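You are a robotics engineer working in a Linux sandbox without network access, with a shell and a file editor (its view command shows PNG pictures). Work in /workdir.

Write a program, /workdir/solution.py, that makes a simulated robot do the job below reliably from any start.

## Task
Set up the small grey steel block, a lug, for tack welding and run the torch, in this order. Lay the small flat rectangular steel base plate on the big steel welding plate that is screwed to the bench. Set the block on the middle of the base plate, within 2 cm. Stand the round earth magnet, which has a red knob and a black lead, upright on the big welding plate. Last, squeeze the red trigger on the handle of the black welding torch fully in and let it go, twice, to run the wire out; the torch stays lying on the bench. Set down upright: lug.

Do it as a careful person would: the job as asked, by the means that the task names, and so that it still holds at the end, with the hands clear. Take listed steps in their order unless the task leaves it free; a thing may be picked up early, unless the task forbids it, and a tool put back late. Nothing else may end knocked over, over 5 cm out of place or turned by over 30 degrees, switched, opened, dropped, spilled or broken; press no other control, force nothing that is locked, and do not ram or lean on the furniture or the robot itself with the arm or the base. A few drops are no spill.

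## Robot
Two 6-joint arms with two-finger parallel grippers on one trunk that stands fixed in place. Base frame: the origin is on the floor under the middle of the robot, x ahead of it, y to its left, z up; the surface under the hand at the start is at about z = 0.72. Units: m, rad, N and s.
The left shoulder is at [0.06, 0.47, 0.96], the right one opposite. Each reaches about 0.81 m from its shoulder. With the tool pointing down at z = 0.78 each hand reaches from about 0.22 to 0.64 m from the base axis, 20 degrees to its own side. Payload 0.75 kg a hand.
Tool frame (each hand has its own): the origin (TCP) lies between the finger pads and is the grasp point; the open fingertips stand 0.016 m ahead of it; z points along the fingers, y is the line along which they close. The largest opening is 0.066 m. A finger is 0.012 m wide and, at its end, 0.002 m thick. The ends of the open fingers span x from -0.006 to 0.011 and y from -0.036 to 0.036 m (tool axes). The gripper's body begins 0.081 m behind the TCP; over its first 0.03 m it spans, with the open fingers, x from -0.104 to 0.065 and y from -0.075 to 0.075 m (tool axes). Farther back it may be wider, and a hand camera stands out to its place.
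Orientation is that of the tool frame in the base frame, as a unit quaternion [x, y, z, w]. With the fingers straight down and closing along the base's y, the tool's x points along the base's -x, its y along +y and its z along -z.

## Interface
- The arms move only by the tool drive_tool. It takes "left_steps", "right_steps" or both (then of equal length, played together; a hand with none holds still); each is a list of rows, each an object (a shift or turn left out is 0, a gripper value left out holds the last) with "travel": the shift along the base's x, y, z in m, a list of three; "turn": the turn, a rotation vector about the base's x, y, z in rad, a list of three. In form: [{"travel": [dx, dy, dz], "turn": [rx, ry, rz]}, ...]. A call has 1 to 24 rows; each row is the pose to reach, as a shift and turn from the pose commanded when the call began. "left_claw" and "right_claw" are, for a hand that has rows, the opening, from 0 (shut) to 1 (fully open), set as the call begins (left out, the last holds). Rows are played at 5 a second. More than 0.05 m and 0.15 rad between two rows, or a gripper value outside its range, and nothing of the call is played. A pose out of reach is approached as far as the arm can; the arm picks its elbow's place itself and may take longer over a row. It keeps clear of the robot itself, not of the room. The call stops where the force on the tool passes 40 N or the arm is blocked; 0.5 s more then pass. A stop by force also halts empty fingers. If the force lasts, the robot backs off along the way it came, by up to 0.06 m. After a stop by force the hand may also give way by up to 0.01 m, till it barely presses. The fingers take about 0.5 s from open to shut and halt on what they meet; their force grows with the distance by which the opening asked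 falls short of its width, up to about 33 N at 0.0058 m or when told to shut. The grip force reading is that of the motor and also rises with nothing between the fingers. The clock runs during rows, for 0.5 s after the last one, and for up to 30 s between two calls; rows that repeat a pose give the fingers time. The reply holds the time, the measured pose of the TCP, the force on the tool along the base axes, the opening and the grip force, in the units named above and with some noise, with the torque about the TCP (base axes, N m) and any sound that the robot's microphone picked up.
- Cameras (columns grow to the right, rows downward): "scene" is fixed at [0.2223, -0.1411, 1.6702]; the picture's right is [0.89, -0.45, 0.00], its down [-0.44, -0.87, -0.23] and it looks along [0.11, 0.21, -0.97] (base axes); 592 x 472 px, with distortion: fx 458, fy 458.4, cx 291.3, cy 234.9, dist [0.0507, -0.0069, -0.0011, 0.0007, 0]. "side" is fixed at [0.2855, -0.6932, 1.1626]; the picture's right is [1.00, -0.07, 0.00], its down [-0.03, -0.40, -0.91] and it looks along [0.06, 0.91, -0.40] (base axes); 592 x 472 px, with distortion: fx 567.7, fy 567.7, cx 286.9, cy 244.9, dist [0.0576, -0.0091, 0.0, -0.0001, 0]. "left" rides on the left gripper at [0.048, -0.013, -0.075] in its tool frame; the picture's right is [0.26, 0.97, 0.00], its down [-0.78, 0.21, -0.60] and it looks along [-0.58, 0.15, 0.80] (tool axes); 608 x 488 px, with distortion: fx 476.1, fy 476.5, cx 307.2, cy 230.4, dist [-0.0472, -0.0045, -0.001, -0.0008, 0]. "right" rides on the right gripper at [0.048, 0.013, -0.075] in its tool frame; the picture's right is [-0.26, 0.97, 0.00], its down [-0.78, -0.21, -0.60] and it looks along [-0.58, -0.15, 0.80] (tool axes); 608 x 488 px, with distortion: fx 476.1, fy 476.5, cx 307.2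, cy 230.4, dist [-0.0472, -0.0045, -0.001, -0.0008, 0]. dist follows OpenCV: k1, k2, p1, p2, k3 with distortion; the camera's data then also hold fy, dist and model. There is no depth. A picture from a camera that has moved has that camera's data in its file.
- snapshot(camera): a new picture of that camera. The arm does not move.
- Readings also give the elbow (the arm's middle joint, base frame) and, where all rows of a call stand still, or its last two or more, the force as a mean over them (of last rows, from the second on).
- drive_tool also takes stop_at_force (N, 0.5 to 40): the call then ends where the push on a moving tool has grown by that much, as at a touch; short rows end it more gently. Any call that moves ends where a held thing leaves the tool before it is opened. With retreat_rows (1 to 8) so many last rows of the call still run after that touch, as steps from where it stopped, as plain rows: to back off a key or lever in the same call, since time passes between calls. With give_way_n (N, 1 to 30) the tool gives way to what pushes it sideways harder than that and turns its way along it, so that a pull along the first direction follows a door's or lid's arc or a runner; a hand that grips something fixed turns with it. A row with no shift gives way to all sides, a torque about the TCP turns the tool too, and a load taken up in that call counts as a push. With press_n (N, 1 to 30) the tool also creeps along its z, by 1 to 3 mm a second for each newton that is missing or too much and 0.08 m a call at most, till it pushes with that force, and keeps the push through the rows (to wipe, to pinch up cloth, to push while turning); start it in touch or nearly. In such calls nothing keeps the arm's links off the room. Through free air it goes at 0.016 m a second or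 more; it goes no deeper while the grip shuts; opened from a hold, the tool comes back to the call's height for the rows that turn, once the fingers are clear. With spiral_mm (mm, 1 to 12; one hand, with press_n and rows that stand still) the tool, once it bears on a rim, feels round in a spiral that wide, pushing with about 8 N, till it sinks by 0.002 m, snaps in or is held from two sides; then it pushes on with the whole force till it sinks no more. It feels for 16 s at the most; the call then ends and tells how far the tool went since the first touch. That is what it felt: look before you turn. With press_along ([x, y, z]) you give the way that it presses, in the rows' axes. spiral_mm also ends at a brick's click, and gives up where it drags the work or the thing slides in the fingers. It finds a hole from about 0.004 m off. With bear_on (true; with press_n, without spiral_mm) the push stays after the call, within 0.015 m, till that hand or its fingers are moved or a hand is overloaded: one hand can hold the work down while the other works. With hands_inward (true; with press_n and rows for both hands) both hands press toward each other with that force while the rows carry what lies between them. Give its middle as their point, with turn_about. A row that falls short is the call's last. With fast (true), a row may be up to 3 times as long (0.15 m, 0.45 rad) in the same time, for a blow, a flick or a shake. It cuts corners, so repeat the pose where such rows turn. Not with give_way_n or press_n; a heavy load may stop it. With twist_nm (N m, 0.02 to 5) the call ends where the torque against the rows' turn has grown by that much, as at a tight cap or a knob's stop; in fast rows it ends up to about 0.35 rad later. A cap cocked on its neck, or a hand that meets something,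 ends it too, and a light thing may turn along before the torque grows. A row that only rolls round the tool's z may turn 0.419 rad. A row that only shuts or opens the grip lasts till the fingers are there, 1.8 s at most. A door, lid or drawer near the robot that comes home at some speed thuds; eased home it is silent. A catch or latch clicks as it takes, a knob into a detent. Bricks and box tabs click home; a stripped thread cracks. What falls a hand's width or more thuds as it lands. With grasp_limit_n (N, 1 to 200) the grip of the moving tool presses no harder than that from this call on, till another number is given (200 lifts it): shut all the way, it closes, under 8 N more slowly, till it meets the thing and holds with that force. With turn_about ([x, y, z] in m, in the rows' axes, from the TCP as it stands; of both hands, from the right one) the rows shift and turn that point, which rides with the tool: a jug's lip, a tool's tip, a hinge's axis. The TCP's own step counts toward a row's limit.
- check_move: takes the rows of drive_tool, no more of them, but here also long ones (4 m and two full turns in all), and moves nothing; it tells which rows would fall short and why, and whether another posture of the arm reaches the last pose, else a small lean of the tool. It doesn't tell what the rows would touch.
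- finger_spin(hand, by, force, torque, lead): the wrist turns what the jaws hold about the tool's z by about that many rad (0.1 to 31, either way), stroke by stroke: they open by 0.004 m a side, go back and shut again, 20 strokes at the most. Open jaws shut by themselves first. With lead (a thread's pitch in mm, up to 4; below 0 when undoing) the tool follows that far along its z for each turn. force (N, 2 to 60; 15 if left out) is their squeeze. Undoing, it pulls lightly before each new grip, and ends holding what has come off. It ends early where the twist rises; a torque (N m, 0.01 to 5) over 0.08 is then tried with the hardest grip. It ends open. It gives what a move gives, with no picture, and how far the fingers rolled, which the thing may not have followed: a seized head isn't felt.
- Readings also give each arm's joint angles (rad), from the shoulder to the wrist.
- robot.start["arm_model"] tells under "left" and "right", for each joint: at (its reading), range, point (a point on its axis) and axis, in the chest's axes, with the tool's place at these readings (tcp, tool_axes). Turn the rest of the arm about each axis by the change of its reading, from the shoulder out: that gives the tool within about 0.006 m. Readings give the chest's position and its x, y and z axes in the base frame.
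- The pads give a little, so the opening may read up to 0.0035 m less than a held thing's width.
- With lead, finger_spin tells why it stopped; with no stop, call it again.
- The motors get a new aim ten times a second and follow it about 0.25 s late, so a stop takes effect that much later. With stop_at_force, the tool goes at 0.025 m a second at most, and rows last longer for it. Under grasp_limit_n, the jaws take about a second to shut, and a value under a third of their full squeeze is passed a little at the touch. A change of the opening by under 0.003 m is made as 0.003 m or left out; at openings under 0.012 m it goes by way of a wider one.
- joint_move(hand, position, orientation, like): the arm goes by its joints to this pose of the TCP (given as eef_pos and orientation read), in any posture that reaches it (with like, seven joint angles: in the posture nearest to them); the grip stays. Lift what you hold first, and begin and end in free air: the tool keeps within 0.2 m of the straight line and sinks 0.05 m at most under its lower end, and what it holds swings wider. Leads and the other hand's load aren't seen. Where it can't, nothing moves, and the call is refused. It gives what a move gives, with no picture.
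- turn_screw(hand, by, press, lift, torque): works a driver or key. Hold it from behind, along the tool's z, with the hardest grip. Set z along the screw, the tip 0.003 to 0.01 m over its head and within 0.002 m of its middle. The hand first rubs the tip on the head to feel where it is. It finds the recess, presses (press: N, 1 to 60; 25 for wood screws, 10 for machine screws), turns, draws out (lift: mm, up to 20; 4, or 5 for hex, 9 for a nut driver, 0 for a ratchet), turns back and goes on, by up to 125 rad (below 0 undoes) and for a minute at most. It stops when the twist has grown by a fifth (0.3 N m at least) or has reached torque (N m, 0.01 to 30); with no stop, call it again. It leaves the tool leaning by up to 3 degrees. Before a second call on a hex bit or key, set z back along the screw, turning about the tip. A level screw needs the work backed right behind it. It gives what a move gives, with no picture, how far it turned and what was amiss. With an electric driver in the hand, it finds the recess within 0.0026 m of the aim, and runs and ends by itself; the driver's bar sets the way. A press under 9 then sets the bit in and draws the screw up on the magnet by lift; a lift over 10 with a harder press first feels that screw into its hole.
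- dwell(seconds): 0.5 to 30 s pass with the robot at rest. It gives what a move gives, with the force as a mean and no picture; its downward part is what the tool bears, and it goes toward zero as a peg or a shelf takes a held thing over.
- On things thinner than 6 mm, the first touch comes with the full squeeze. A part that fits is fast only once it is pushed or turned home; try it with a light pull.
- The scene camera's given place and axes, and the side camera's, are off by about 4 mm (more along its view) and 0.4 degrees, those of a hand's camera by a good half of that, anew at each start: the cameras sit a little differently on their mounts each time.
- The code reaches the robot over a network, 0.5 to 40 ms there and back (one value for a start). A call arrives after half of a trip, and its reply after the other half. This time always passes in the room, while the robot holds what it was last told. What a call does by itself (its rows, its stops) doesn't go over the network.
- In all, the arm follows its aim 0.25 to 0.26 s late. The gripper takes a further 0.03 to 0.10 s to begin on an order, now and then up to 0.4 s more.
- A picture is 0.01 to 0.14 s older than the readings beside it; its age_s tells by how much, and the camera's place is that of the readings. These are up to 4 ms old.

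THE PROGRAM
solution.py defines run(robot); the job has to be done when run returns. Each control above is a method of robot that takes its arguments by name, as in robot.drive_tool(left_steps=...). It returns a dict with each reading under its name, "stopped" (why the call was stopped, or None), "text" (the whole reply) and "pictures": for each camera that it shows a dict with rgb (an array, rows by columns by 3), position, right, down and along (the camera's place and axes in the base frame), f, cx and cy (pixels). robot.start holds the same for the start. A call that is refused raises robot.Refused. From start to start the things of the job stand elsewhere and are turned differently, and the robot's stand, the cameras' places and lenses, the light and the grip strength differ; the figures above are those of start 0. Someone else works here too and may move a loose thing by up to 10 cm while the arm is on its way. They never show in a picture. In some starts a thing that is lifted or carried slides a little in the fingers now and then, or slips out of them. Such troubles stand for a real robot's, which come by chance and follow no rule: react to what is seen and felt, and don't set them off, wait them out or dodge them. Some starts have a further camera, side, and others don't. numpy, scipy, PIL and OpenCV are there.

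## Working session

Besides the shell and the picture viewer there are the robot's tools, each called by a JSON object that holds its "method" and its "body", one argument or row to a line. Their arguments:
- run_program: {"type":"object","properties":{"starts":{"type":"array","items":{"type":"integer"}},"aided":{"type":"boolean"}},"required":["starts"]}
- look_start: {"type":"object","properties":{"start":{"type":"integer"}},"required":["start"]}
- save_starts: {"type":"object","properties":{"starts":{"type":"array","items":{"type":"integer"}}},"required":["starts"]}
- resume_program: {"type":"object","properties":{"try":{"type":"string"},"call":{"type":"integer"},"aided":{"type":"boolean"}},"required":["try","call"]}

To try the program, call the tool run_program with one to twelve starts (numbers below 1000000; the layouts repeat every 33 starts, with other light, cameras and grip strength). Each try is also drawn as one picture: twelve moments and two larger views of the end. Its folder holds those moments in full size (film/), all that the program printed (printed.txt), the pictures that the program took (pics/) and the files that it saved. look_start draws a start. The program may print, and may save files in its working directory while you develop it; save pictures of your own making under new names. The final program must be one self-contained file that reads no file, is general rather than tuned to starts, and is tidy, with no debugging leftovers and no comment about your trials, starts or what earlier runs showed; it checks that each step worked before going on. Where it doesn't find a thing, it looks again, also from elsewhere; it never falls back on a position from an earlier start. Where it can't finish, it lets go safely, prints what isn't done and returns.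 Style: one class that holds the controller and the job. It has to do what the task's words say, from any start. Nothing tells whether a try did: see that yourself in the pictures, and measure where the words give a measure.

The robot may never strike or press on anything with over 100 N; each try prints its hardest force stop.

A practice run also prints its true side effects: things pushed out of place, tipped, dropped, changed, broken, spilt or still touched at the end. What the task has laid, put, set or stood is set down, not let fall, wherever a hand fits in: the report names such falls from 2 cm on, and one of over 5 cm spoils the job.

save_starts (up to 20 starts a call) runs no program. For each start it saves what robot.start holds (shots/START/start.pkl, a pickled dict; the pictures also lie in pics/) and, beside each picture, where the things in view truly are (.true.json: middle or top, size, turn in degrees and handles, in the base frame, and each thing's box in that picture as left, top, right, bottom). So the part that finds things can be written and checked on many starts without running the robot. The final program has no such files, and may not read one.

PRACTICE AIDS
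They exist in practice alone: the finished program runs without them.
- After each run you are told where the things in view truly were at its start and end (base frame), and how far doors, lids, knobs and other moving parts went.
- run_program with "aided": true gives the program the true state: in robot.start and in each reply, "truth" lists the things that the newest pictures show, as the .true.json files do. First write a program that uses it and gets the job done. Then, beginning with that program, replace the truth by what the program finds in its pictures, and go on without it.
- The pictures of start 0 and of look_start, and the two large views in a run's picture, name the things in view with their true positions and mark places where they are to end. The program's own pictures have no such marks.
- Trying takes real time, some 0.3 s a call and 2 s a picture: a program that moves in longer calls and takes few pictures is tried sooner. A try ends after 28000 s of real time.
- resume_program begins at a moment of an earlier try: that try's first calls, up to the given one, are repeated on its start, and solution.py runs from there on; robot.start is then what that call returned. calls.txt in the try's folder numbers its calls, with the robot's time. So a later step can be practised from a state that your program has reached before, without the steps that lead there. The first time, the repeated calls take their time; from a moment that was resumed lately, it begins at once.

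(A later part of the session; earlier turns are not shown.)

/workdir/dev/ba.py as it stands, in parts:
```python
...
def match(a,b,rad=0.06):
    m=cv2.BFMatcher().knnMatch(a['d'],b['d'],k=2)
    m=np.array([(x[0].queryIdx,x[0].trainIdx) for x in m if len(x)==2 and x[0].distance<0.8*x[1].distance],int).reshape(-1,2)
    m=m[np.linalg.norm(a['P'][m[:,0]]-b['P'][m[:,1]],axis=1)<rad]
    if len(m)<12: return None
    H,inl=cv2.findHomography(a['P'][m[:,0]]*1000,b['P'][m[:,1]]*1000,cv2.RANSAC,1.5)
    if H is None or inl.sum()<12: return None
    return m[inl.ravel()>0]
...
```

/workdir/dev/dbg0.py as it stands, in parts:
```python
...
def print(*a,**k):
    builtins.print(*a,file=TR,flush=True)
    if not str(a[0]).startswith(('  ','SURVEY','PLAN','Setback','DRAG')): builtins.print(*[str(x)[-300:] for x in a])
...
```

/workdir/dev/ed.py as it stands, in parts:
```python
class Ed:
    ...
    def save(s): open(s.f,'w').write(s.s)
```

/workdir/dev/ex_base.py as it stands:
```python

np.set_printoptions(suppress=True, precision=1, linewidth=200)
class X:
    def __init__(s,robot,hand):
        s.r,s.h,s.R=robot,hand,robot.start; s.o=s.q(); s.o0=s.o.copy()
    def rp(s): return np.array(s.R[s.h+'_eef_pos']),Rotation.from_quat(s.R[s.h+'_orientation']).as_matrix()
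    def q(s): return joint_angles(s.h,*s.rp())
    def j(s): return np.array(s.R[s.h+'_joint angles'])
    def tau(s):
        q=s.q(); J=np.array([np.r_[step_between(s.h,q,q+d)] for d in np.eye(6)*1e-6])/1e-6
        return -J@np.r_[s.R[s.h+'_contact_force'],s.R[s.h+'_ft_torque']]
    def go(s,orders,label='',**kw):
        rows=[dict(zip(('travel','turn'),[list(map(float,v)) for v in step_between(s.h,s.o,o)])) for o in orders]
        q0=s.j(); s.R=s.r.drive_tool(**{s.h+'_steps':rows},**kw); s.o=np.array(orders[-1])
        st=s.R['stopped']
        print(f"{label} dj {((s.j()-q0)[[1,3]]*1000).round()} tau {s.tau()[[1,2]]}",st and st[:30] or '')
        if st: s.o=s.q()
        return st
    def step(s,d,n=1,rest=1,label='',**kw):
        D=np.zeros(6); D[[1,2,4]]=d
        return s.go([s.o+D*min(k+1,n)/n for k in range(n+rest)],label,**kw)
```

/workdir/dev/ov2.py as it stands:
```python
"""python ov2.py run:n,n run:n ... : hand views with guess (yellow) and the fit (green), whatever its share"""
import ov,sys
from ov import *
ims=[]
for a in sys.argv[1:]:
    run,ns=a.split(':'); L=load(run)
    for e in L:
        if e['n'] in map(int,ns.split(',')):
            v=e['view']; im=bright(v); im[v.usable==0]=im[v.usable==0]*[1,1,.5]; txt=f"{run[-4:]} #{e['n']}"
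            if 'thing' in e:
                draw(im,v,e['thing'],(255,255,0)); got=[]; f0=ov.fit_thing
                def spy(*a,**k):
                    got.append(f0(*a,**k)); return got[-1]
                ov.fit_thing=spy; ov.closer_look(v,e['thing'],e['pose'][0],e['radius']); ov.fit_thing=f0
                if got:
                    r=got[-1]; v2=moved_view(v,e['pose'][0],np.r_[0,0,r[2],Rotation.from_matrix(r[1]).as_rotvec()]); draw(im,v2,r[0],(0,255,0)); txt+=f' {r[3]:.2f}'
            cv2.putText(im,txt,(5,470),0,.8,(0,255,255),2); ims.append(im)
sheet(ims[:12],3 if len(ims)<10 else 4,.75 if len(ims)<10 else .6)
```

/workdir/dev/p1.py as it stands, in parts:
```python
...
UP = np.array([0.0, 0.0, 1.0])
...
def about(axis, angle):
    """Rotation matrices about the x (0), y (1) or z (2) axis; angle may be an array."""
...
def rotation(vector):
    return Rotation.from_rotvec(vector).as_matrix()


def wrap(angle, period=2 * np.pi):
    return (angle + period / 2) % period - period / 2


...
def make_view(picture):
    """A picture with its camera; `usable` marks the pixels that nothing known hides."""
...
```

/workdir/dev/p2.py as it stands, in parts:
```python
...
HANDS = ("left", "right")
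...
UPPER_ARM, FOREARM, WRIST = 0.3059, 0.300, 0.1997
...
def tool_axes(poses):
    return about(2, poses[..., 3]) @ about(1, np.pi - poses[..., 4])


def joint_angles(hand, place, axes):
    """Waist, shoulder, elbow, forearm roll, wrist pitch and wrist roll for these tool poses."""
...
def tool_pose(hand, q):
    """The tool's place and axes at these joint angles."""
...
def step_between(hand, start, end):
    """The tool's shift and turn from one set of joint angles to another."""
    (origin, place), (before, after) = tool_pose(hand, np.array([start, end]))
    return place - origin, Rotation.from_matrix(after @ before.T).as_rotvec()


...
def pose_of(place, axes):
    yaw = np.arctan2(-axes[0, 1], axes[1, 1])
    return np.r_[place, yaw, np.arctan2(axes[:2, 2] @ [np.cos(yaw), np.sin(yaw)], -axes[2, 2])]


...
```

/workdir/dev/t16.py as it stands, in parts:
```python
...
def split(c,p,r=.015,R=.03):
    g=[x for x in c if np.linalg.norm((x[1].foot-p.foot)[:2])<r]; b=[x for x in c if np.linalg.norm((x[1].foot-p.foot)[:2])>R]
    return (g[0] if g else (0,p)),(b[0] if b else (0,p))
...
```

```bash
cd /workdir/dev; python tr.py 021_start14 5 22 | cut -c1-110 | grep -v "0,-\?210,970"; python tr.py 022_start14 84 128 | cut -c1-110 | grep -v "0,-\?210,970" | grep -v "sight (34"; python ov2.py 022_start14:13,59 021_start14:13
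```

```text
9 l 263,-62,824 60,-10 d-1,4,-14 F1,-4,4 e0.86 w66
#10 sight (264,-59,720) 60.0 -> (261,-72,720) 63.7 share 0.95 tilt [ 1. 0.2 -0. ] rise 1.5
12 l 266,-62,764 64,-10 d-1,1,-2 F-1,2,6 e0.89 w66
#13 sight (261,-72,720) 63.7 -> (263,-68,720) 64.1 share 0.93 tilt [ 2.9 -0.2 0. ] rise 0.1
15 l 268,-60,752 64,-10 d-1,-2,1 F4,-8,-6 e0.89 w66
17 l 267,-62,733 64,-10 d2,0,6 F-3,9,8 e0.87 w66 T
#18 fingers 0.0 w 59.5 grip 33.0 at (267,-61,738) 64.1 -9.9
20 l 268,-62,780 64,-10 d1,3,-10 F6,-13,-6 e0.89 w60
21 l 268,-62,780 64,-10 d2,-2,8 F2,-5,-0 e0.87 w0
!! row 9 the held thing lef
22 l 269,-64,790 64,-10 d-0,-0,0 F3,-6,-5 e0.86 w0 T
84 l 291,-24,753 249,10 d2,-6,9 F-2,2,-0 e1.04 w66
85 l 291,-24,753 249,10 d-0,5,-7 F2,-2,3 e1.09 w66
86 l 291,-24,753 249,10 d1,-3,3 F-3,6,-4 e1.05 w66
#87 sight (290,-25,720) 69.0 -> (289,-24,720) 69.0 share 0.97 tilt [ 2.8 -0.4 0. ] rise -0.9
88 l 290,-24,753 249,10 d-2,4,-6 F-0,1,2 e1.09 w66
89 l 290,-24,753 249,10 d1,-2,2 F-4,4,-7 e1.06 w66
90 l 290,-24,753 249,10 d-2,2,-2 F5,-8,2 e1.08 w66
#91 sight (289,-24,720) 69.0 -> (289,-25,720) 69.1 share 0.96 tilt [ 2.7 -0.2 0. ] rise -0.7
92 l 290,-24,753 249,10 d3,-4,5 F8,-16,-4 e1.04 w66
93 l 290,-24,753 249,10 d-1,5,-4 F5,-7,2 e1.09 w66
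94 l 290,-24,753 249,10 d-1,-1,1 F4,-6,4 e1.07 w66
96 l 289,-26,734 249,10 d3,-6,13 F-3,5,14 e1.03 w66 T
#97 fingers 0.0 w 0.0 grip 25.4 at (288,-34,746) -111.5 11.2
Setback: the fingers shut to 0.0 m.
#98 fingers 1.0 w 65.5 grip 0.1 at (294,-32,747) -111.0 11.3
101 l 299,-22,806 -111,11 d2,-5,-1 F5,-11,-6 e1.04 w66
106 l 318,193,841 340,-10 d-4,4,-3 F-10,9,1 e1.65 w66
PLAN steel base plate left cost 1.9 turn 0 lean -10 goal (536,366,732) 70.0
110 l 289,-18,824 68,-10 d1,1,-8 F0,-0,4 e1.05 w66
#111 sight (290,-14,720) 67.5 -> (286,-29,720) 68.1 share 0.92 tilt [0.3 1.2 0. ] rise 1.6
113 l 291,-19,764 68,-10 d-1,2,0 F-1,2,5 e1.11 w66
#114 sight (286,-29,720) 68.1 -> (290,-24,720) 68.9 share 0.88 tilt [2.5 0.7 0. ] rise 0.0
115 l 294,-16,752 69,-10 d-1,1,-1 F2,-4,6 e1.11 w66
#116 sight (290,-24,720) 68.9 -> (291,-23,720) 69.3 share 0.97 tilt [3.4 0.1 0.1] rise -0.5
117 l 295,-15,752 69,-10 d2,-2,1 F-2,2,2 e1.08 w66
118 l 295,-15,752 69,-10 d0,4,-1 F4,-5,3 e1.13 w66
119 l 295,-15,752 69,-10 d-1,-0,1 F2,-3,5 e1.10 w66
#120 sight (291,-23,720) 69.3 -> (292,-23,720) 69.2 share 0.95 tilt [3.4 0.2 0.1] rise -0.4
121 l 295,-15,752 69,-10 d-0,-0,-1 F1,-0,-1 e1.10 w66
123 l 294,-17,733 69,-10 d0,-3,5 F3,-5,10 e1.08 w66 T
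#124 fingers 0.0 w 59.8 grip 33.4 at (293,-19,738) 69.1 -10.6
126 l 293,-20,780 69,-11 d-1,-0,-4 F-2,4,-5 e1.09 w60
```

View /workdir/view/a.png

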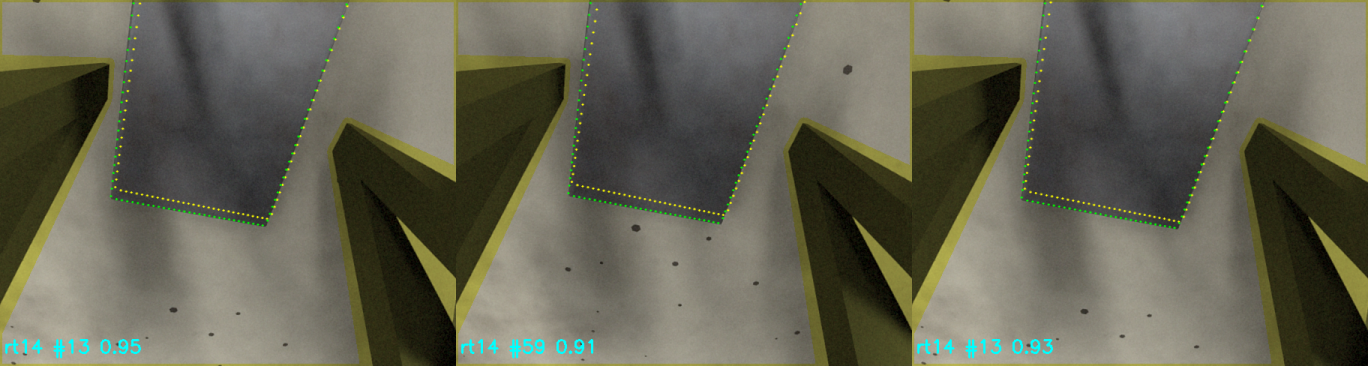

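```bash
cd /workdir/dev; cat > jt.py <<'EOF'
"""python jt.py RUN from to : joint-level errors (mrad) of the moves"""
import re,glob,sys
exec(''.join(open('/workdir/dev/'+f).read() for f in ('p1.py','p1b.py','p2.py')))
f=sorted(glob.glob(f'/workdir/runs/{sys.argv[1]}*/trace.txt'),key=len)[0]; prev=None
for l in open(f):
    m=re.match(r'  #(\d+) t([\d.]+) (\w) to \(([^)]*)\) (\S+) (\S+) err \[([^]]*)\] \[([^]]*)\] F\[([^]]*)\] w(\S+) (.*)',l)
    if not m: continue
    h='left' if m[3]=='l' else 'right'; g=np.r_[np.array(eval(m[4]))/1000,np.radians([float(m[5]),float(m[6])])]; e=np.array(m[7].split(),float)
    p=g+np.r_[e/1000,np.radians(np.array(m[8].split(),float))]; q=joint_angles(h,p[:3],tool_axes(p)); qg=joint_angles(h,g[:3],tool_axes(g)); I=lambda v:','.join(f'{x:.0f}' for x in v)
    if int(sys.argv[2])<=int(m[1])<=int(sys.argv[3]) and prev is not None: print(m[1],m[3],'d',I(e),m[8],'| want',I((qg-prev)*1000),'| got',I((q-prev)*1000),m[11])
    prev=q
EOF
python jt.py 022_start14 12 19; python jt.py 022_start14 82 96;  python jt.py 022_start14 113 123
```

```text
12 l d -1,1,-0 -0.2  0.2 | want 14,69,31,-41,-130,-16 | got 13,66,37,-39,-131,-16 44
15 l d -2,1,-4 -0.2  0.1 | want 5,21,1,-5,-24,4 | got 3,23,10,-5,-34,7 44
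16 l d 1,-2,5  0.2 -0.5 | want 2,-2,-9,-0,10,-2 | got 5,-5,-20,-7,18,-1 42
17 l d 0,2,-2 0.4 0.2 | want -3,3,11,7,-8,-1 | got -2,1,19,10,-14,-9 43
19 l d 2,-7,14 -0.  -1.1 | want -4,45,-28,-6,-18,8 | got -0,36,-61,-20,12,15 touch
82 l d -3,5,-4  0.1 -0.5 | want -4,-4,30,4,-21,0 | got -7,-9,56,11,-38,-6 46
84 l d 2,-6,9 0.1 0.8 | want 4,6,-28,-7,18,9 | got 7,3,-55,-18,39,13 44
85 l d -0,5,-7  0.1 -0.7 | want -3,2,27,11,-21,-3 | got -2,5,48,20,-37,-8 41
86 l d 1,-3,3 -0.3  0.2 | want -1,-3,-20,-10,16,4 | got -0,2,-39,-12,29,9 42
88 l d -2,4,-6  0.2 -0.4 | want -1,-6,22,2,-15,-6 | got -4,-6,45,7,-34,-12 42
89 l d 1,-2,2 0.  0.3 | want 2,-0,-23,-5,20,6 | got 3,2,-35,-9,27,8 42
90 l d -2,2,-2 -0.1 -0.3 | want -1,-2,12,4,-7,-2 | got -4,-4,22,9,-13,-5 42
92 l d 3,-4,5 0.1 0.5 | want 3,3,-12,-4,6,1 | got 7,4,-35,-11,22,4 42
93 l d -1,5,-4  0.2 -0.3 | want -4,-2,23,6,-16,-3 | got -2,-5,47,9,-33,-4 42
94 l d -1,-1,1  0.1 -0.1 | want -2,4,-24,-3,17,1 | got -5,2,-25,-0,20,-6 42
96 l d 3,-6,13 -0.2  1.4 | want -0,45,-15,-6,-31,9 | got 6,33,-37,-28,-9,27 touch
113 l d -1,2,0  0.2 -0.1 | want 12,81,43,-55,-148,49 | got 12,74,57,-57,-156,49 51
115 l d -1,1,-1 -0.  0. | want 6,26,-5,-1,-20,-1 | got 6,24,2,-1,-25,-1 51
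117 l d 2,-2,1 -0.2  0.1 | want 4,1,-4,1,3,-4 | got 5,8,-25,4,18,-3 53
118 l d 0,4,-1  0.1 -0.2 | want -1,-8,21,-3,-15,-1 | got 4,-17,46,-10,-32,8 53
119 l d -1,-0,1 0.2 0.4 | want -5,10,-25,6,17,-9 | got -10,10,-29,15,23,-23 53
121 l d -0,-0,-1 -0.2  0.  | want 5,-0,4,-9,-6,17 | got 5,2,3,-10,-7,20 53
123 l d 0,-3,5 -0.1 -0.6 | want -4,42,-15,-3,-27,-2 | got -3,34,-20,-13,-21,6 touch
```

```bash
cd /workdir/dev; cat > jt2.py <<'EOF'
"""elbow overshoot (mrad) in short free moves, by run and hand; reversal vs same way; stretched or not"""
import re,glob,sys,os
exec(''.join(open('/workdir/dev/'+f).read() for f in ('p1.py','p1b.py','p2.py')))
ALL=[]
for f in sorted(sum((glob.glob(f'/workdir/runs/{a}_*/trace.txt') for a in sys.argv[1:]),[])):
    prev={};side={}; R={h:[] for h in HANDS}
    for l in open(f):
        m=re.match(r'  #(\d+) t([\d.]+) (\w) to \(([^)]*)\) (\S+) (\S+) err \[([^]]*)\] \[([^]]*)\] F\[([^]]*)\] w(\S+) (.*)',l)
        if not m: continue
        h='left' if m[3]=='l' else 'right'; g=np.r_[np.array(eval(m[4]))/1000,np.radians([float(m[5]),float(m[6])])]; e=np.array(m[7].split(),float)
        p=g+np.r_[e/1000,np.radians(np.array(m[8].split(),float))]; q=joint_angles(h,p[:3],tool_axes(p)); qg=joint_angles(h,g[:3],tool_axes(g))
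        if h in prev:
            w=(qg-prev[h])*1000; o=(q-qg)*1000; s=np.sign(w)
            if 'touch' not in m[11] and float(m[10])>64 and np.abs(w).max()<150 and abs(w[2])>5 and h in side:
                R[h].append((q[2],s[2]!=side[h][2],o[2]*s[2],s[1]!=side[h][1],s[1]*s[2],w[2],w[1],o[2],o[1],side[h][2],side[h][1]))
            side[h]=s
        prev[h]=q
    out=os.path.basename(os.path.dirname(f))
    for h in HANDS:
        a=np.array(R[h]).reshape(-1,11); ALL.append(a); out+=f' | {h[0]}'
        for st in (1,0):
            for rv in (1,0):
                x=a[((a[:,0]<1.25)==st)&(a[:,1]==rv),2]; out+=f' {np.median(x):3.0f}({len(x):2d})' if len(x) else '   -    '
    print(out)
A=np.vstack(ALL); np.save('/tmp/A.npy',A)
for lo,hi in ((.6,.95),(.95,1.1),(1.1,1.25),(1.25,1.5),(1.5,3)):
    a=A[(A[:,0]>lo)&(A[:,0]<hi)]; X=np.c_[np.sign(a[:,5])-a[:,9],np.sign(a[:,6])-a[:,10],a[:,5],a[:,6],np.ones(len(a))]
    c=np.linalg.lstsq(X,a[:,7],rcond=None)[0]; print(lo,hi,len(a),'elbow err ~ dside_e,dside_s,want_e,want_s,1:',c.round(2),'sd',a[:,7].std().round(1),'->',(a[:,7]-X@c).std().round(1))
EOF
python jt2.py 021 022 024
```

```text
021_start10 | l  -5( 1)  -3( 4)   -      13( 1) | r   -       -      -4( 2)  -4( 1)
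021_start14 | l  -1( 4)   7( 4)  -8( 1)  -4( 3) | r   1( 8)   4(16)   -       -    
021_start15 | l   -      -3(13)  -4( 1)  -1( 3) | r   -       -     -17( 1)  -5( 2)
021_start18 | l  -8( 1) -13( 2)  -9( 1)  -9( 2) | r   -      -0( 2)   3( 3)  -2( 3)
021_start28 | l   -       -       -       -     | r -15( 2)   2( 3)   4( 3)   1( 3)
021_start4 | l   2( 3)  -9( 1)   3( 1)   -     | r  -1( 1)  10( 5)  -7( 3)   1( 2)
021_start5 | l   -      -1( 3)  24( 1)   1( 1) | r   -       -      -3( 3)  -4( 1)
021_start9 | l  -0( 3)   -       9( 4)   0( 2) | r -10( 1)  -3( 2)  -3( 3)  -6( 1)
022_start14 | l   7(32)   2(32) -16( 1)   2( 4) | r -20( 2)  -4( 8)  -0( 1)   1( 2)
022_start52 | l   5( 6)   2( 1)  -3( 2)   7( 2) | r   4( 2)  -2( 4)   -       -    
022_start53 | l -10( 1)  -4( 2)   -       1( 2) | r   -       -       -       -    
022_start55 | l   9( 1)   6( 1)   4( 6)   5( 3) | r   -       0( 4)  -6( 2)  -4( 1)
022_start56 | l   -      26( 1)   0( 1)   5( 2) | r  21( 2)   2( 2)  -5( 3)  -3( 4)
022_start57 | l -13( 1)   6( 4)  10( 2)  -4( 4) | r   -       -       0( 3)  -8( 1)
022_start58 | l  -9( 1)   2( 1)  -7( 2)   5( 1) | r   -       2( 3)  -3( 3)  -6( 1)
022_start59 | l   -       1( 2) -17( 1)   4( 2) | r   -      -4( 4)  -2( 4)   5( 2)
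024_start0 | l   -       -       -       -     | r   3( 2)  -8( 1)  -1( 2)   9( 1)
024_start12 | l   -       -       -       -     | r  35( 1)   -       3( 1)  10( 1)
024_start14 | l  19( 5)  -7( 2)   -       -     | r  -9( 1)  -0( 2)   3( 3)   -    
024_start15 | l   -      -7( 5)   -       -     | r   -       -      -5( 1)   5( 2)
024_start2 | l  14( 2)   -       -       -     | r   -      -4( 6)   -       -    
024_start52 | l   -       -       -       -     | r   -      -1( 4)   -       2( 2)
024_start53 | l  -4( 1)  15( 1)   -       -     | r   2( 3)  -2( 5)   -       -    
024_start8 | l   -       -       -       -     | r  -5( 1)  -7( 2)   5( 1)   5( 2)
0.6 0.95 65 elbow err ~ dside_e,dside_s,want_e,want_s,1: [ 1.65  4.54  0.04  0.13 -0.36] sd 9.6 -> 7.7
0.95 1.1 69 elbow err ~ dside_e,dside_s,want_e,want_s,1: [ 3.33  2.42  0.03  0.07 -0.15] sd 11.4 -> 10.1
1.1 1.25 106 elbow err ~ dside_e,dside_s,want_e,want_s,1: [1.88 3.8  0.11 0.09 0.85] sd 13.3 -> 9.7
1.25 1.5 79 elbow err ~ dside_e,dside_s,want_e,want_s,1: [ 1.32  3.46 -0.02  0.05  0.57] sd 9.6 -> 6.4
1.5 3 51 elbow err ~ dside_e,dside_s,want_e,want_s,1: [ 0.73  1.82 -0.03  0.06 -1.13] sd 6.5 -> 3.9
```

```bash
cd /workdir/dev; cat > jt3.py <<'EOF'
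import re,glob,sys,os
exec(''.join(open('/workdir/dev/'+f).read() for f in ('p1.py','p1b.py','p2.py')))
R=[]
def feats(q):
    fore=np.cos(q[1]+q[2]); ax=tool_pose('left',np.r_[0,q[1:]])[1]
    return np.array([UPPER_ARM*np.cos(q[1])+FOREARM*fore,FOREARM*fore,WRIST*ax[0,2]])
for f in sorted(sum((glob.glob(f'/workdir/runs/{a}_*/trace.txt') for a in sys.argv[1:]),[])):
    prev={}; bad=False
    T=open(f).read().split('\n')
    for i,l in enumerate(T):
        m=re.match(r'  #(\d+) t([\d.]+) (\w) to \(([^)]*)\) (\S+) (\S+) err \[([^]]*)\] \[([^]]*)\] F\[([^]]*)\] w(\S+) (.*)',l)
        if not m: continue
        h='left' if m[3]=='l' else 'right'; g=np.r_[np.array(eval(m[4]))/1000,np.radians([float(m[5]),float(m[6])])]; e=np.array(m[7].split(),float)
        p=g+np.r_[e/1000,np.radians(np.array(m[8].split(),float))]; q=joint_angles(h,p[:3],tool_axes(p)); qg=joint_angles(h,g[:3],tool_axes(g))
        if h in prev and 'touch' not in m[11] and float(m[10])>50 and not T[i+1].startswith('Setback') and np.abs(qg-prev[h]).max()>.3: R.append(np.r_[feats(qg)-feats(prev[h]),q-qg,e])
        prev[h]=q
R=np.array(R); print(len(R))
for j,n in ((4,'shoulder'),(5,'elbow'),(7,'wrist')):
    for cols in ([0],[0,1,2]):
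        X=R[:,cols]; c=np.linalg.lstsq(X,R[:,j],rcond=None)[0]; print(n,c.round(3),(R[:,j].std()*1000).round(1),((R[:,j]-X@c).std()*1000).round(1))
EOF
python jt3.py 021 022 024
```

```text
528
shoulder [0.035] 17.4 16.0
shoulder [0.038 0.072 0.04 ] 17.4 15.8
elbow [0.123] 36.2 27.5
elbow [ 0.113 -0.055  0.048] 36.2 27.3
wrist [-0.131] 34.1 23.1
wrist [-0.123  0.007 -0.074] 34.1 22.8
```

```bash
cd /workdir/dev; cat > jt4.py <<'EOF'
import re,glob,sys,os
exec(''.join(open('/workdir/dev/'+f).read() for f in ('p1.py','p1b.py','p2.py')))
X=[];Y=[]
def basis(h,q):
    fore=FOREARM*np.cos(q[1]+q[2]); reach=UPPER_ARM*np.cos(q[1])+fore; tip=WRIST*tool_pose(h,np.r_[0,q[1:]])[1][0,2]
    J=np.array([step_between(h,q,q+d)[0] for d in np.eye(6)*1e-6])/1e-6
    return np.array([J[1]*reach,J[1]*tip,J[2]*fore,J[2]*tip,J[4]*tip,J[1],J[2]]).T
for f in sorted(sum((glob.glob(f'/workdir/runs/{a}_*/trace.txt') for a in sys.argv[1:]),[])):
    prev={}; T=open(f).read().split('\n')
    for i,l in enumerate(T):
        m=re.match(r'  #(\d+) t([\d.]+) (\w) to \(([^)]*)\) (\S+) (\S+) err \[([^]]*)\] \[([^]]*)\] F\[([^]]*)\] w(\S+) (.*)',l)
        if not m: continue
        h='left' if m[3]=='l' else 'right'; g=np.r_[np.array(eval(m[4]))/1000,np.radians([float(m[5]),float(m[6])])]; e=np.array(m[7].split(),float)
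        p=g+np.r_[e/1000,np.radians(np.array(m[8].split(),float))]; q=joint_angles(h,p[:3],tool_axes(p))
        if h in prev and 'touch' not in m[11] and float(m[10])>50 and not T[i+1].startswith('Setback') and np.abs(q-prev[h]).max()>.3: X.append(basis(h,q)-basis(h,prev[h])); Y.append(e/1000)
        prev[h]=q
X=np.array(X);Y=np.array(Y); print(len(X),(np.sqrt((Y**2).mean(0))*1000).round(1))
for cols in ([0],[0,2],[0,1,2,3,4],[0,1,2,3,4,5,6]):
    A=X[:,:,cols]; c=np.linalg.lstsq(A.reshape(-1,len(cols)),Y.ravel(),rcond=None)[0]; print(cols,c.round(3),(np.sqrt(((Y-A@c)**2).mean(0))*1000).round(1))
EOF
python jt4.py 021 022 024
```

```text
526 [4.8 2.7 9.9]
[0] [0.064] [2.2 1.5 2.6]
[0, 2] [0.063 0.02 ] [1.4 1.4 2.5]
[0, 1, 2, 3, 4] [ 0.062  0.003  0.02   0.007 -0.011] [1.4 1.4 2.5]
[0, 1, 2, 3, 4, 5, 6] [ 0.054  0.004  0.02   0.002 -0.01   0.006 -0.   ] [1.4 1.4 2.5]
```

```bash
cd /workdir/dev; python tr.py 022_start14 338 346 | cut -c1-110; cat > ex5.py <<'EOF'
def run(robot):
    x=X(robot,'left'); h='left'
    p0=pose_of(*x.rp()); knob=p0[:3]+tool_axes(p0)@[0.004,0,0.004]
    def pose(shift,turn):
        p=p0.copy(); p[:3]=knob+about(2,turn)@(p0[:3]-knob)+shift; p[3]+=turn; return p
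    def go(P,label):
        P=np.array(P); Q=joint_angles(h,P[:,:3],tool_axes(P)); st=x.go(list(Q)+[Q[-1]],label)
        p=pose_of(*x.rp()); k=p[:3]+tool_axes(p)@[0.004,0,0.004]
        print('    F',x.R['left_contact_force'],'T',x.R['left_ft_torque'],'knob',((k-knob)*1000).round(1),'turn',np.degrees(wrap(p[3]-p0[3])).round(1),'w',x.R['left_width'])
        return st
    d=np.array([0.1,1,0]); s=0; t=0
    for k,(s1,t1) in enumerate([(.008,0),(.012,.4),(.018,-.4),(.024,.4),(.030,-.4),(.036,.4),(.042,-.4),(.045,0)]):
        if go([pose(d*(s+(s1-s)*u),t+(t1-t)*u) for u in np.linspace(0,1,9)[1:]],'twist'): break
        s,t=s1,t1
    v=make_view(robot.snapshot(camera='scene')['pictures']['scene'])
EOF
cat p1.py p1b.py p2.py ex_base.py ex5.py > ../solution.py
```

```text
#338 sight (505,111,732) 0.0 -> (507,114,732) 0.0 share 1.00 tilt [1.7 1.4 0. ] rise -3.6
339 l 501,126,794 120,-20 d-2,1,-0 F-12,7,4 e1.22 w66
341 l 504,120,775 120,-20 d2,-1,0 F3,-1,4 e1.18 w66
#342 sight (507,114,732) 0.0 -> (507,114,732) 0.0 share 1.00 tilt [2.2 0.5 0. ] rise -3.9
343 l 505,119,771 120,-20 d-1,3,-0 F4,-2,6 e1.19 w66
#344 fingers 0.0 w 31.1 grip 32.9 at (503,122,770) 119.6 -19.9
PLAN slide left [ 3.1 59.7 0. 0. 0. ]
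345 l 506,182,771 120,-20 d-4,-58,0 F-12,8,-3 e1.22 w31
!! row 6 the force on the t
#346 fingers 1.0 w 66.1 grip 0.1 at (502,124,771) 119.5 -20.8
```

{"method": "resume_program", "body": {
  "try": "022_start14",
  "call": 344
}}

```text
start 14: the program ran to its end; ended at 1198 s after 4 calls; force stops 0; side effects: earth magnet is still touched; picture: runs/025_start14/film.png
truly, at the start (base frame, m): steel base plate middle [0.269, -0.064, 0.724], turned 62.0 degrees; welding plate top [0.6, 0.29, 0.732], turned -90.0 degrees; steel lug middle [0.346, 0.179, 0.735], turned -171.0 degrees; steel base plate top top [0.269, -0.064, 0.728], turned 62.0 degrees; earth magnet middle [0.6, -0.049, 0.743], turned -21.0 degrees; torch trigger middle [0.494, -0.156, 0.735], slid to -0.0 (shut 0.0, open 0.005); welding torch middle [0.485, -0.136, 0.735], turned -90.0 degrees; pliers middle [0.602, 0.527, 0.728], turned 5.0 degrees; bench grinder start button middle [0.622, -0.199, 0.765], slid to -0.0 (shut 0.0, open 0.005); earth lead middle [0.603, -0.232, 0.738]; wire brush middle [0.585, 0.615, 0.74], turned 0.0 degrees; bench grinder stop button middle [0.622, -0.243, 0.765], slid to -0.0 (shut 0.0, open 0.005); drive wheel middle [0.7, -0.115, 0.85], turned to 0.0 degrees (shut 0.0, open 360.0)
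truly, at the end (base frame, m): steel base plate middle [0.529, 0.358, 0.736], turned 71.0 degrees; welding plate top [0.6, 0.29, 0.732], turned -90.0 degrees; steel lug middle [0.53, 0.352, 0.755], turned -173.0 degrees; steel base plate top top [0.529, 0.358, 0.74], turned 71.0 degrees; earth magnet middle [0.501, 0.114, 0.755], turned -171.0 degrees; torch trigger middle [0.369, -0.113, 0.735], slid to -0.0 (shut 0.0, open 0.005); earth lead middle [0.502, -0.124, 0.74]; welding torch middle [0.356, -0.095, 0.735], turned -77.0 degrees; drive wheel middle [0.7, -0.115, 0.85], turned to 0.0 degrees (shut 0.0, open 360.0); angle iron offcut middle [0.825, 0.2, 0.735], turned -96.0 degrees; bench grinder start button middle [0.622, -0.199, 0.765], slid to -0.0 (shut 0.0, open 0.005); quench pot middle [0.835, -0.025, 0.773], turned -90.0 degrees; pliers middle [0.602, 0.527, 0.728], turned 5.0 degrees; bench grinder stop button middle [0.622, -0.243, 0.765], slid to -0.0 (shut 0.0, open 0.005)
truly, parts that move: torch trigger slides from 0 (shut) to 5 (open) mm: -0 at the start, -0 to -0 on the way, -0 at the end; bench grinder start button slides from 0 (shut) to 5 (open) mm: -0 at the start, -0 to -0 on the way, -0 at the end; bench grinder stop button slides from 0 (shut) to 5 (open) mm: -0 at the start, -0 to -0 on the way, -0 at the end; drive wheel turns from 0 (shut) to 360 (open) degrees: 0 at the start, 0 to 0 on the way, 0 at the end; welder power switch turns from 0 (shut) to 90 (open) degrees: 90 at the start, 90 to 90 on the way, 90 at the end
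twist dj [-6. 16.] tau [5.4 8.9] 
    F [18.3, -15.6, 2.6] T [0.1, 0.54, -0.18] knob [ 0.2  0.2 -0. ] turn 0.1 w 0.0311
twist dj [-26.  58.] tau [3.7 4.6] 
    F [3.6, -11.0, 3.3] T [0.1, -0.14, -0.32] knob [-4.6  1.7 -1.4] turn 19.0 w 0.0311
twist dj [  75. -151.] tau [-1.  -2.5] stopped in row 9 (left hand): 
    F [-8.3, 2.9, 0.5] T [0.02, -0.44, 0.14] knob [-0.5 20.2 -2.9] turn -24.4 w 0.0
```

```bash
cd /workdir/dev; cat > ex5.py <<'EOF'
def run(robot):
    x=X(robot,'left'); h='left'
    P0,A0=x.rp(); knob=P0+A0@[0.004,0,0.004]; side=A0[:,1]*np.sign(-A0[1,1]); axis=np.cross(UP,side)
    edge=knob-0.037*UP+0.025*side
    def q(tilt,up):
        R=rotation(axis*tilt); return joint_angles(h,edge+R@(P0-edge)+up*UP,R@A0)
    def go(a,b,label):
        Q=[q(*(np.array(a)+(np.array(b)-a)*u)) for u in np.linspace(0,1,5)[1:]]; st=x.go(Q+[Q[-1]],label)
        p,A=x.rp(); k=p+A@[0.004,0,0.004]
        print('    F',x.R['left_contact_force'],'T',x.R['left_ft_torque'],'knob',((k-knob)*1000).round(1),'tilt',np.degrees(Rotation.from_matrix(A@A0.T).as_rotvec()@axis).round(1),'w',x.R['left_width'],x.R.get('heard'))
        return st
    S=[(0,0),(0,.02),(.1,.025),(.2,.025),(.3,.025),(.4,.025),(.4,.045),(0,.06)]
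    for a,b in zip(S,S[1:]):
        if go(a,b,str(b)): break
EOF
cat p1.py p1b.py p2.py ex_base.py ex5.py > ../solution.py
```

```text
(no output)
```

{"method": "resume_program", "body": {
  "try": "022_start14",
  "call": 344
}}

```text
start 14: the program ran to its end; ended at 1194 s after 2 calls; force stops 1, the hardest at 40 N; side effects: earth magnet is still touched; picture: runs/026_start14/film.png
truly, at the start (base frame, m): steel base plate middle [0.269, -0.064, 0.724], turned 62.0 degrees; welding plate top [0.6, 0.29, 0.732], turned -90.0 degrees; steel lug middle [0.346, 0.179, 0.735], turned -171.0 degrees; steel base plate top top [0.269, -0.064, 0.728], turned 62.0 degrees; earth magnet middle [0.6, -0.049, 0.743], turned -21.0 degrees; torch trigger middle [0.494, -0.156, 0.735], slid to -0.0 (shut 0.0, open 0.005); welding torch middle [0.485, -0.136, 0.735], turned -90.0 degrees; pliers middle [0.602, 0.527, 0.728], turned 5.0 degrees; bench grinder start button middle [0.622, -0.199, 0.765], slid to -0.0 (shut 0.0, open 0.005); earth lead middle [0.603, -0.232, 0.738]; wire brush middle [0.585, 0.615, 0.74], turned 0.0 degrees; bench grinder stop button middle [0.622, -0.243, 0.765], slid to -0.0 (shut 0.0, open 0.005); drive wheel middle [0.7, -0.115, 0.85], turned to 0.0 degrees (shut 0.0, open 360.0)
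truly, at the end (base frame, m): steel base plate middle [0.529, 0.358, 0.736], turned 71.0 degrees; welding plate top [0.6, 0.29, 0.732], turned -90.0 degrees; steel lug middle [0.53, 0.352, 0.755], turned -173.0 degrees; steel base plate top top [0.529, 0.358, 0.74], turned 71.0 degrees; earth magnet middle [0.5, 0.115, 0.755], turned -171.0 degrees; torch trigger middle [0.369, -0.113, 0.735], slid to -0.0 (shut 0.0, open 0.005); earth lead middle [0.507, -0.126, 0.739]; welding torch middle [0.356, -0.095, 0.735], turned -77.0 degrees; drive wheel middle [0.7, -0.115, 0.85], turned to 0.0 degrees (shut 0.0, open 360.0); angle iron offcut middle [0.825, 0.2, 0.735], turned -96.0 degrees; bench grinder start button middle [0.622, -0.199, 0.765], slid to -0.0 (shut 0.0, open 0.005); quench pot middle [0.835, -0.025, 0.773], turned -90.0 degrees; bench grinder stop button middle [0.622, -0.243, 0.765], slid to -0.0 (shut 0.0, open 0.005); pliers middle [0.602, 0.527, 0.728], turned 5.0 degrees
truly, parts that move: torch trigger slides from 0 (shut) to 5 (open) mm: -0 at the start, -0 to -0 on the way, -0 at the end; bench grinder start button slides from 0 (shut) to 5 (open) mm: -0 at the start, -0 to -0 on the way, -0 at the end; bench grinder stop button slides from 0 (shut) to 5 (open) mm: -0 at the start, -0 to -0 on the way, -0 at the end; drive wheel turns from 0 (shut) to 360 (open) degrees: 0 at the start, 0 to 0 on the way, 0 at the end
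(0, 0.02) dj [ 1. -5.] tau [-3.7  3.1] 
    F [14.2, -11.6, -14.1] T [-0.29, -0.86, 0.09] knob [-0.8  0.4  0.3] tilt -0.2 w 0.0311 None
(0.1, 0.025) dj [-24.  42.] tau [-3.2 -4.5] stopped in row 5 (left hand): 
    F [-8.8, 5.3, -2.3] T [0.07, 0.0, -0.08] knob [-4.5  1.2  0.9] tilt 4.1 w 0.0315 None
```

```bash
cd /workdir/dev; cat > ex5.py <<'EOF'
def run(robot):
    x=X(robot,'left'); h='left'
    P0,A0=x.rp(); knob=P0+A0@[0.004,0,0.004]
    for k in range(12):
        d=np.zeros(6); d[0]=0.012
        st=x.go([x.o+d/2,x.o+d,x.o+d],str(k))
        p,A=x.rp(); k=p+A@[0.004,0,0.004]
        print('    F',x.R['left_contact_force'],'knob',((k-knob)*1000).round(1),'tilt',np.degrees(Rotation.from_matrix(A@A0.T).as_rotvec()).round(1),'w',x.R['left_width'])
        if st: break
EOF
cat p1.py p1b.py p2.py ex_base.py ex5.py > ../solution.py
```

```text
(no output)
```

{"method": "resume_program", "body": {
  "try": "022_start14",
  "call": 344
}}

```text
start 14: the program ran to its end; ended at 1204 s after 12 calls; force stops 0; side effects: earth magnet is still touched; picture: runs/027_start14/film.png
truly, at the start (base frame, m): steel base plate middle [0.269, -0.064, 0.724], turned 62.0 degrees; welding plate top [0.6, 0.29, 0.732], turned -90.0 degrees; steel lug middle [0.346, 0.179, 0.735], turned -171.0 degrees; steel base plate top top [0.269, -0.064, 0.728], turned 62.0 degrees; earth magnet middle [0.6, -0.049, 0.743], turned -21.0 degrees; torch trigger middle [0.494, -0.156, 0.735], slid to -0.0 (shut 0.0, open 0.005); welding torch middle [0.485, -0.136, 0.735], turned -90.0 degrees; pliers middle [0.602, 0.527, 0.728], turned 5.0 degrees; bench grinder start button middle [0.622, -0.199, 0.765], slid to -0.0 (shut 0.0, open 0.005); earth lead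 middle [0.603, -0.232, 0.738]; wire brush middle [0.585, 0.615, 0.74], turned 0.0 degrees; bench grinder stop button middle [0.622, -0.243, 0.765], slid to -0.0 (shut 0.0, open 0.005); drive wheel middle [0.7, -0.115, 0.85], turned to 0.0 degrees (shut 0.0, open 360.0)
truly, at the end (base frame, m): steel base plate middle [0.529, 0.358, 0.736], turned 71.0 degrees; welding plate top [0.6, 0.29, 0.732], turned -90.0 degrees; steel lug middle [0.53, 0.352, 0.755], turned -173.0 degrees; steel base plate top top [0.529, 0.358, 0.74], turned 71.0 degrees; earth magnet middle [0.513, 0.128, 0.755], turned -169.0 degrees; torch trigger middle [0.369, -0.113, 0.735], slid to -0.0 (shut 0.0, open 0.005); earth lead middle [0.511, -0.119, 0.74]; welding torch middle [0.356, -0.095, 0.735], turned -77.0 degrees; drive wheel middle [0.7, -0.115, 0.85], turned to 0.0 degrees (shut 0.0, open 360.0); angle iron offcut middle [0.825, 0.2, 0.735], turned -96.0 degrees; bench grinder start button middle [0.622, -0.199, 0.765], slid to -0.0 (shut 0.0, open 0.005); quench pot middle [0.835, -0.025, 0.773], turned -90.0 degrees; pliers middle [0.602, 0.527, 0.728], turned 5.0 degrees; bench grinder stop button middle [0.622, -0.243, 0.765], slid to -0.0 (shut 0.0, open 0.005)
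truly, parts that move: torch trigger slides from 0 (shut) to 5 (open) mm: -0 at the start, -0 to -0 on the way, -0 at the end; bench grinder start button slides from 0 (shut) to 5 (open) mm: -0 at the start, -0 to -0 on the way, -0 at the end; bench grinder stop button slides from 0 (shut) to 5 (open) mm: -0 at the start, -0 to -0 on the way, -0 at the end; drive wheel turns from 0 (shut) to 360 (open) degrees: 0 at the start, 0 to 0 on the way, 0 at the end
0 dj [1. 0.] tau [5.7 5. ] 
    F [5.7, -6.0, 8.3] knob [ 0.3 -0.  -0.1] tilt [-0.2  0.1 -0. ] w 0.0311
1 dj [0. 2.] tau [ 1.8 -0.4] 
    F [-9.0, -1.3, 4.1] knob [ 0.4  0.2 -0.1] tilt [-0.1  0.1  0.1] w 0.0311
2 dj [ 0. -2.] tau [2.1 0.5] 
    F [-8.3, -6.2, 3.8] knob [ 0.4  0.3 -0.1] tilt [-0.1  0.1  0.1] w 0.0311
3 dj [0. 0.] tau [ 1.4 -0.8] 
    F [-12.0, -5.1, 3.9] knob [ 0.5  0.5 -0.1] tilt [-0.1  0.1  0.1] w 0.0311
4 dj [0. 0.] tau [2.1 1.9] 
    F [-6.2, -13.1, 2.2] knob [ 1.   0.8 -0.3] tilt [-0.2  0.2  0.2] w 0.0311
5 dj [0. 0.] tau [1.3 1.2] 
    F [-8.7, -14.6, 1.1] knob [ 1.6  1.7 -0.1] tilt [-0.4  0.4  0.6] w 0.0311
6 dj [0. 2.] tau [ 0.8 -0.7] 
    F [-13.4, -11.3, 2.3] knob [ 2.7  3.9 -0.5] tilt [-0.7  0.8  1.1] w 0.0311
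7 dj [ 0. -2.] tau [ 0.7 -0.6] 
    F [-14.8, -13.1, 1.9] knob [ 4.6  6.4 -0.3] tilt [-0.6  0.8  1.4] w 0.0311
8 dj [0. 0.] tau [2.9 2.4] 
    F [-9.0, -18.5, 4.0] knob [ 7.   9.3 -0.4] tilt [-0.6  0.8  1.8] w 0.0311
9 dj [0. 0.] tau [1.7 0.9] 
    F [-13.1, -18.8, 2.5] knob [ 8.4 11.7 -0.5] tilt [-0.7  0.8  2.2] w 0.0311
10 dj [0. 0.] tau [1.8 0.1] 
    F [-16.8, -18.1, 3.8] knob [10.2 14.1 -0.4] tilt [-0.6  0.9  2.5] w 0.0311
11 dj [0. 0.] tau [3.  1.7] 
    F [-13.8, -21.6, 5.0] knob [11.9 16.2 -0.4] tilt [-0.7  0.9  2.8] w 0.0311
```

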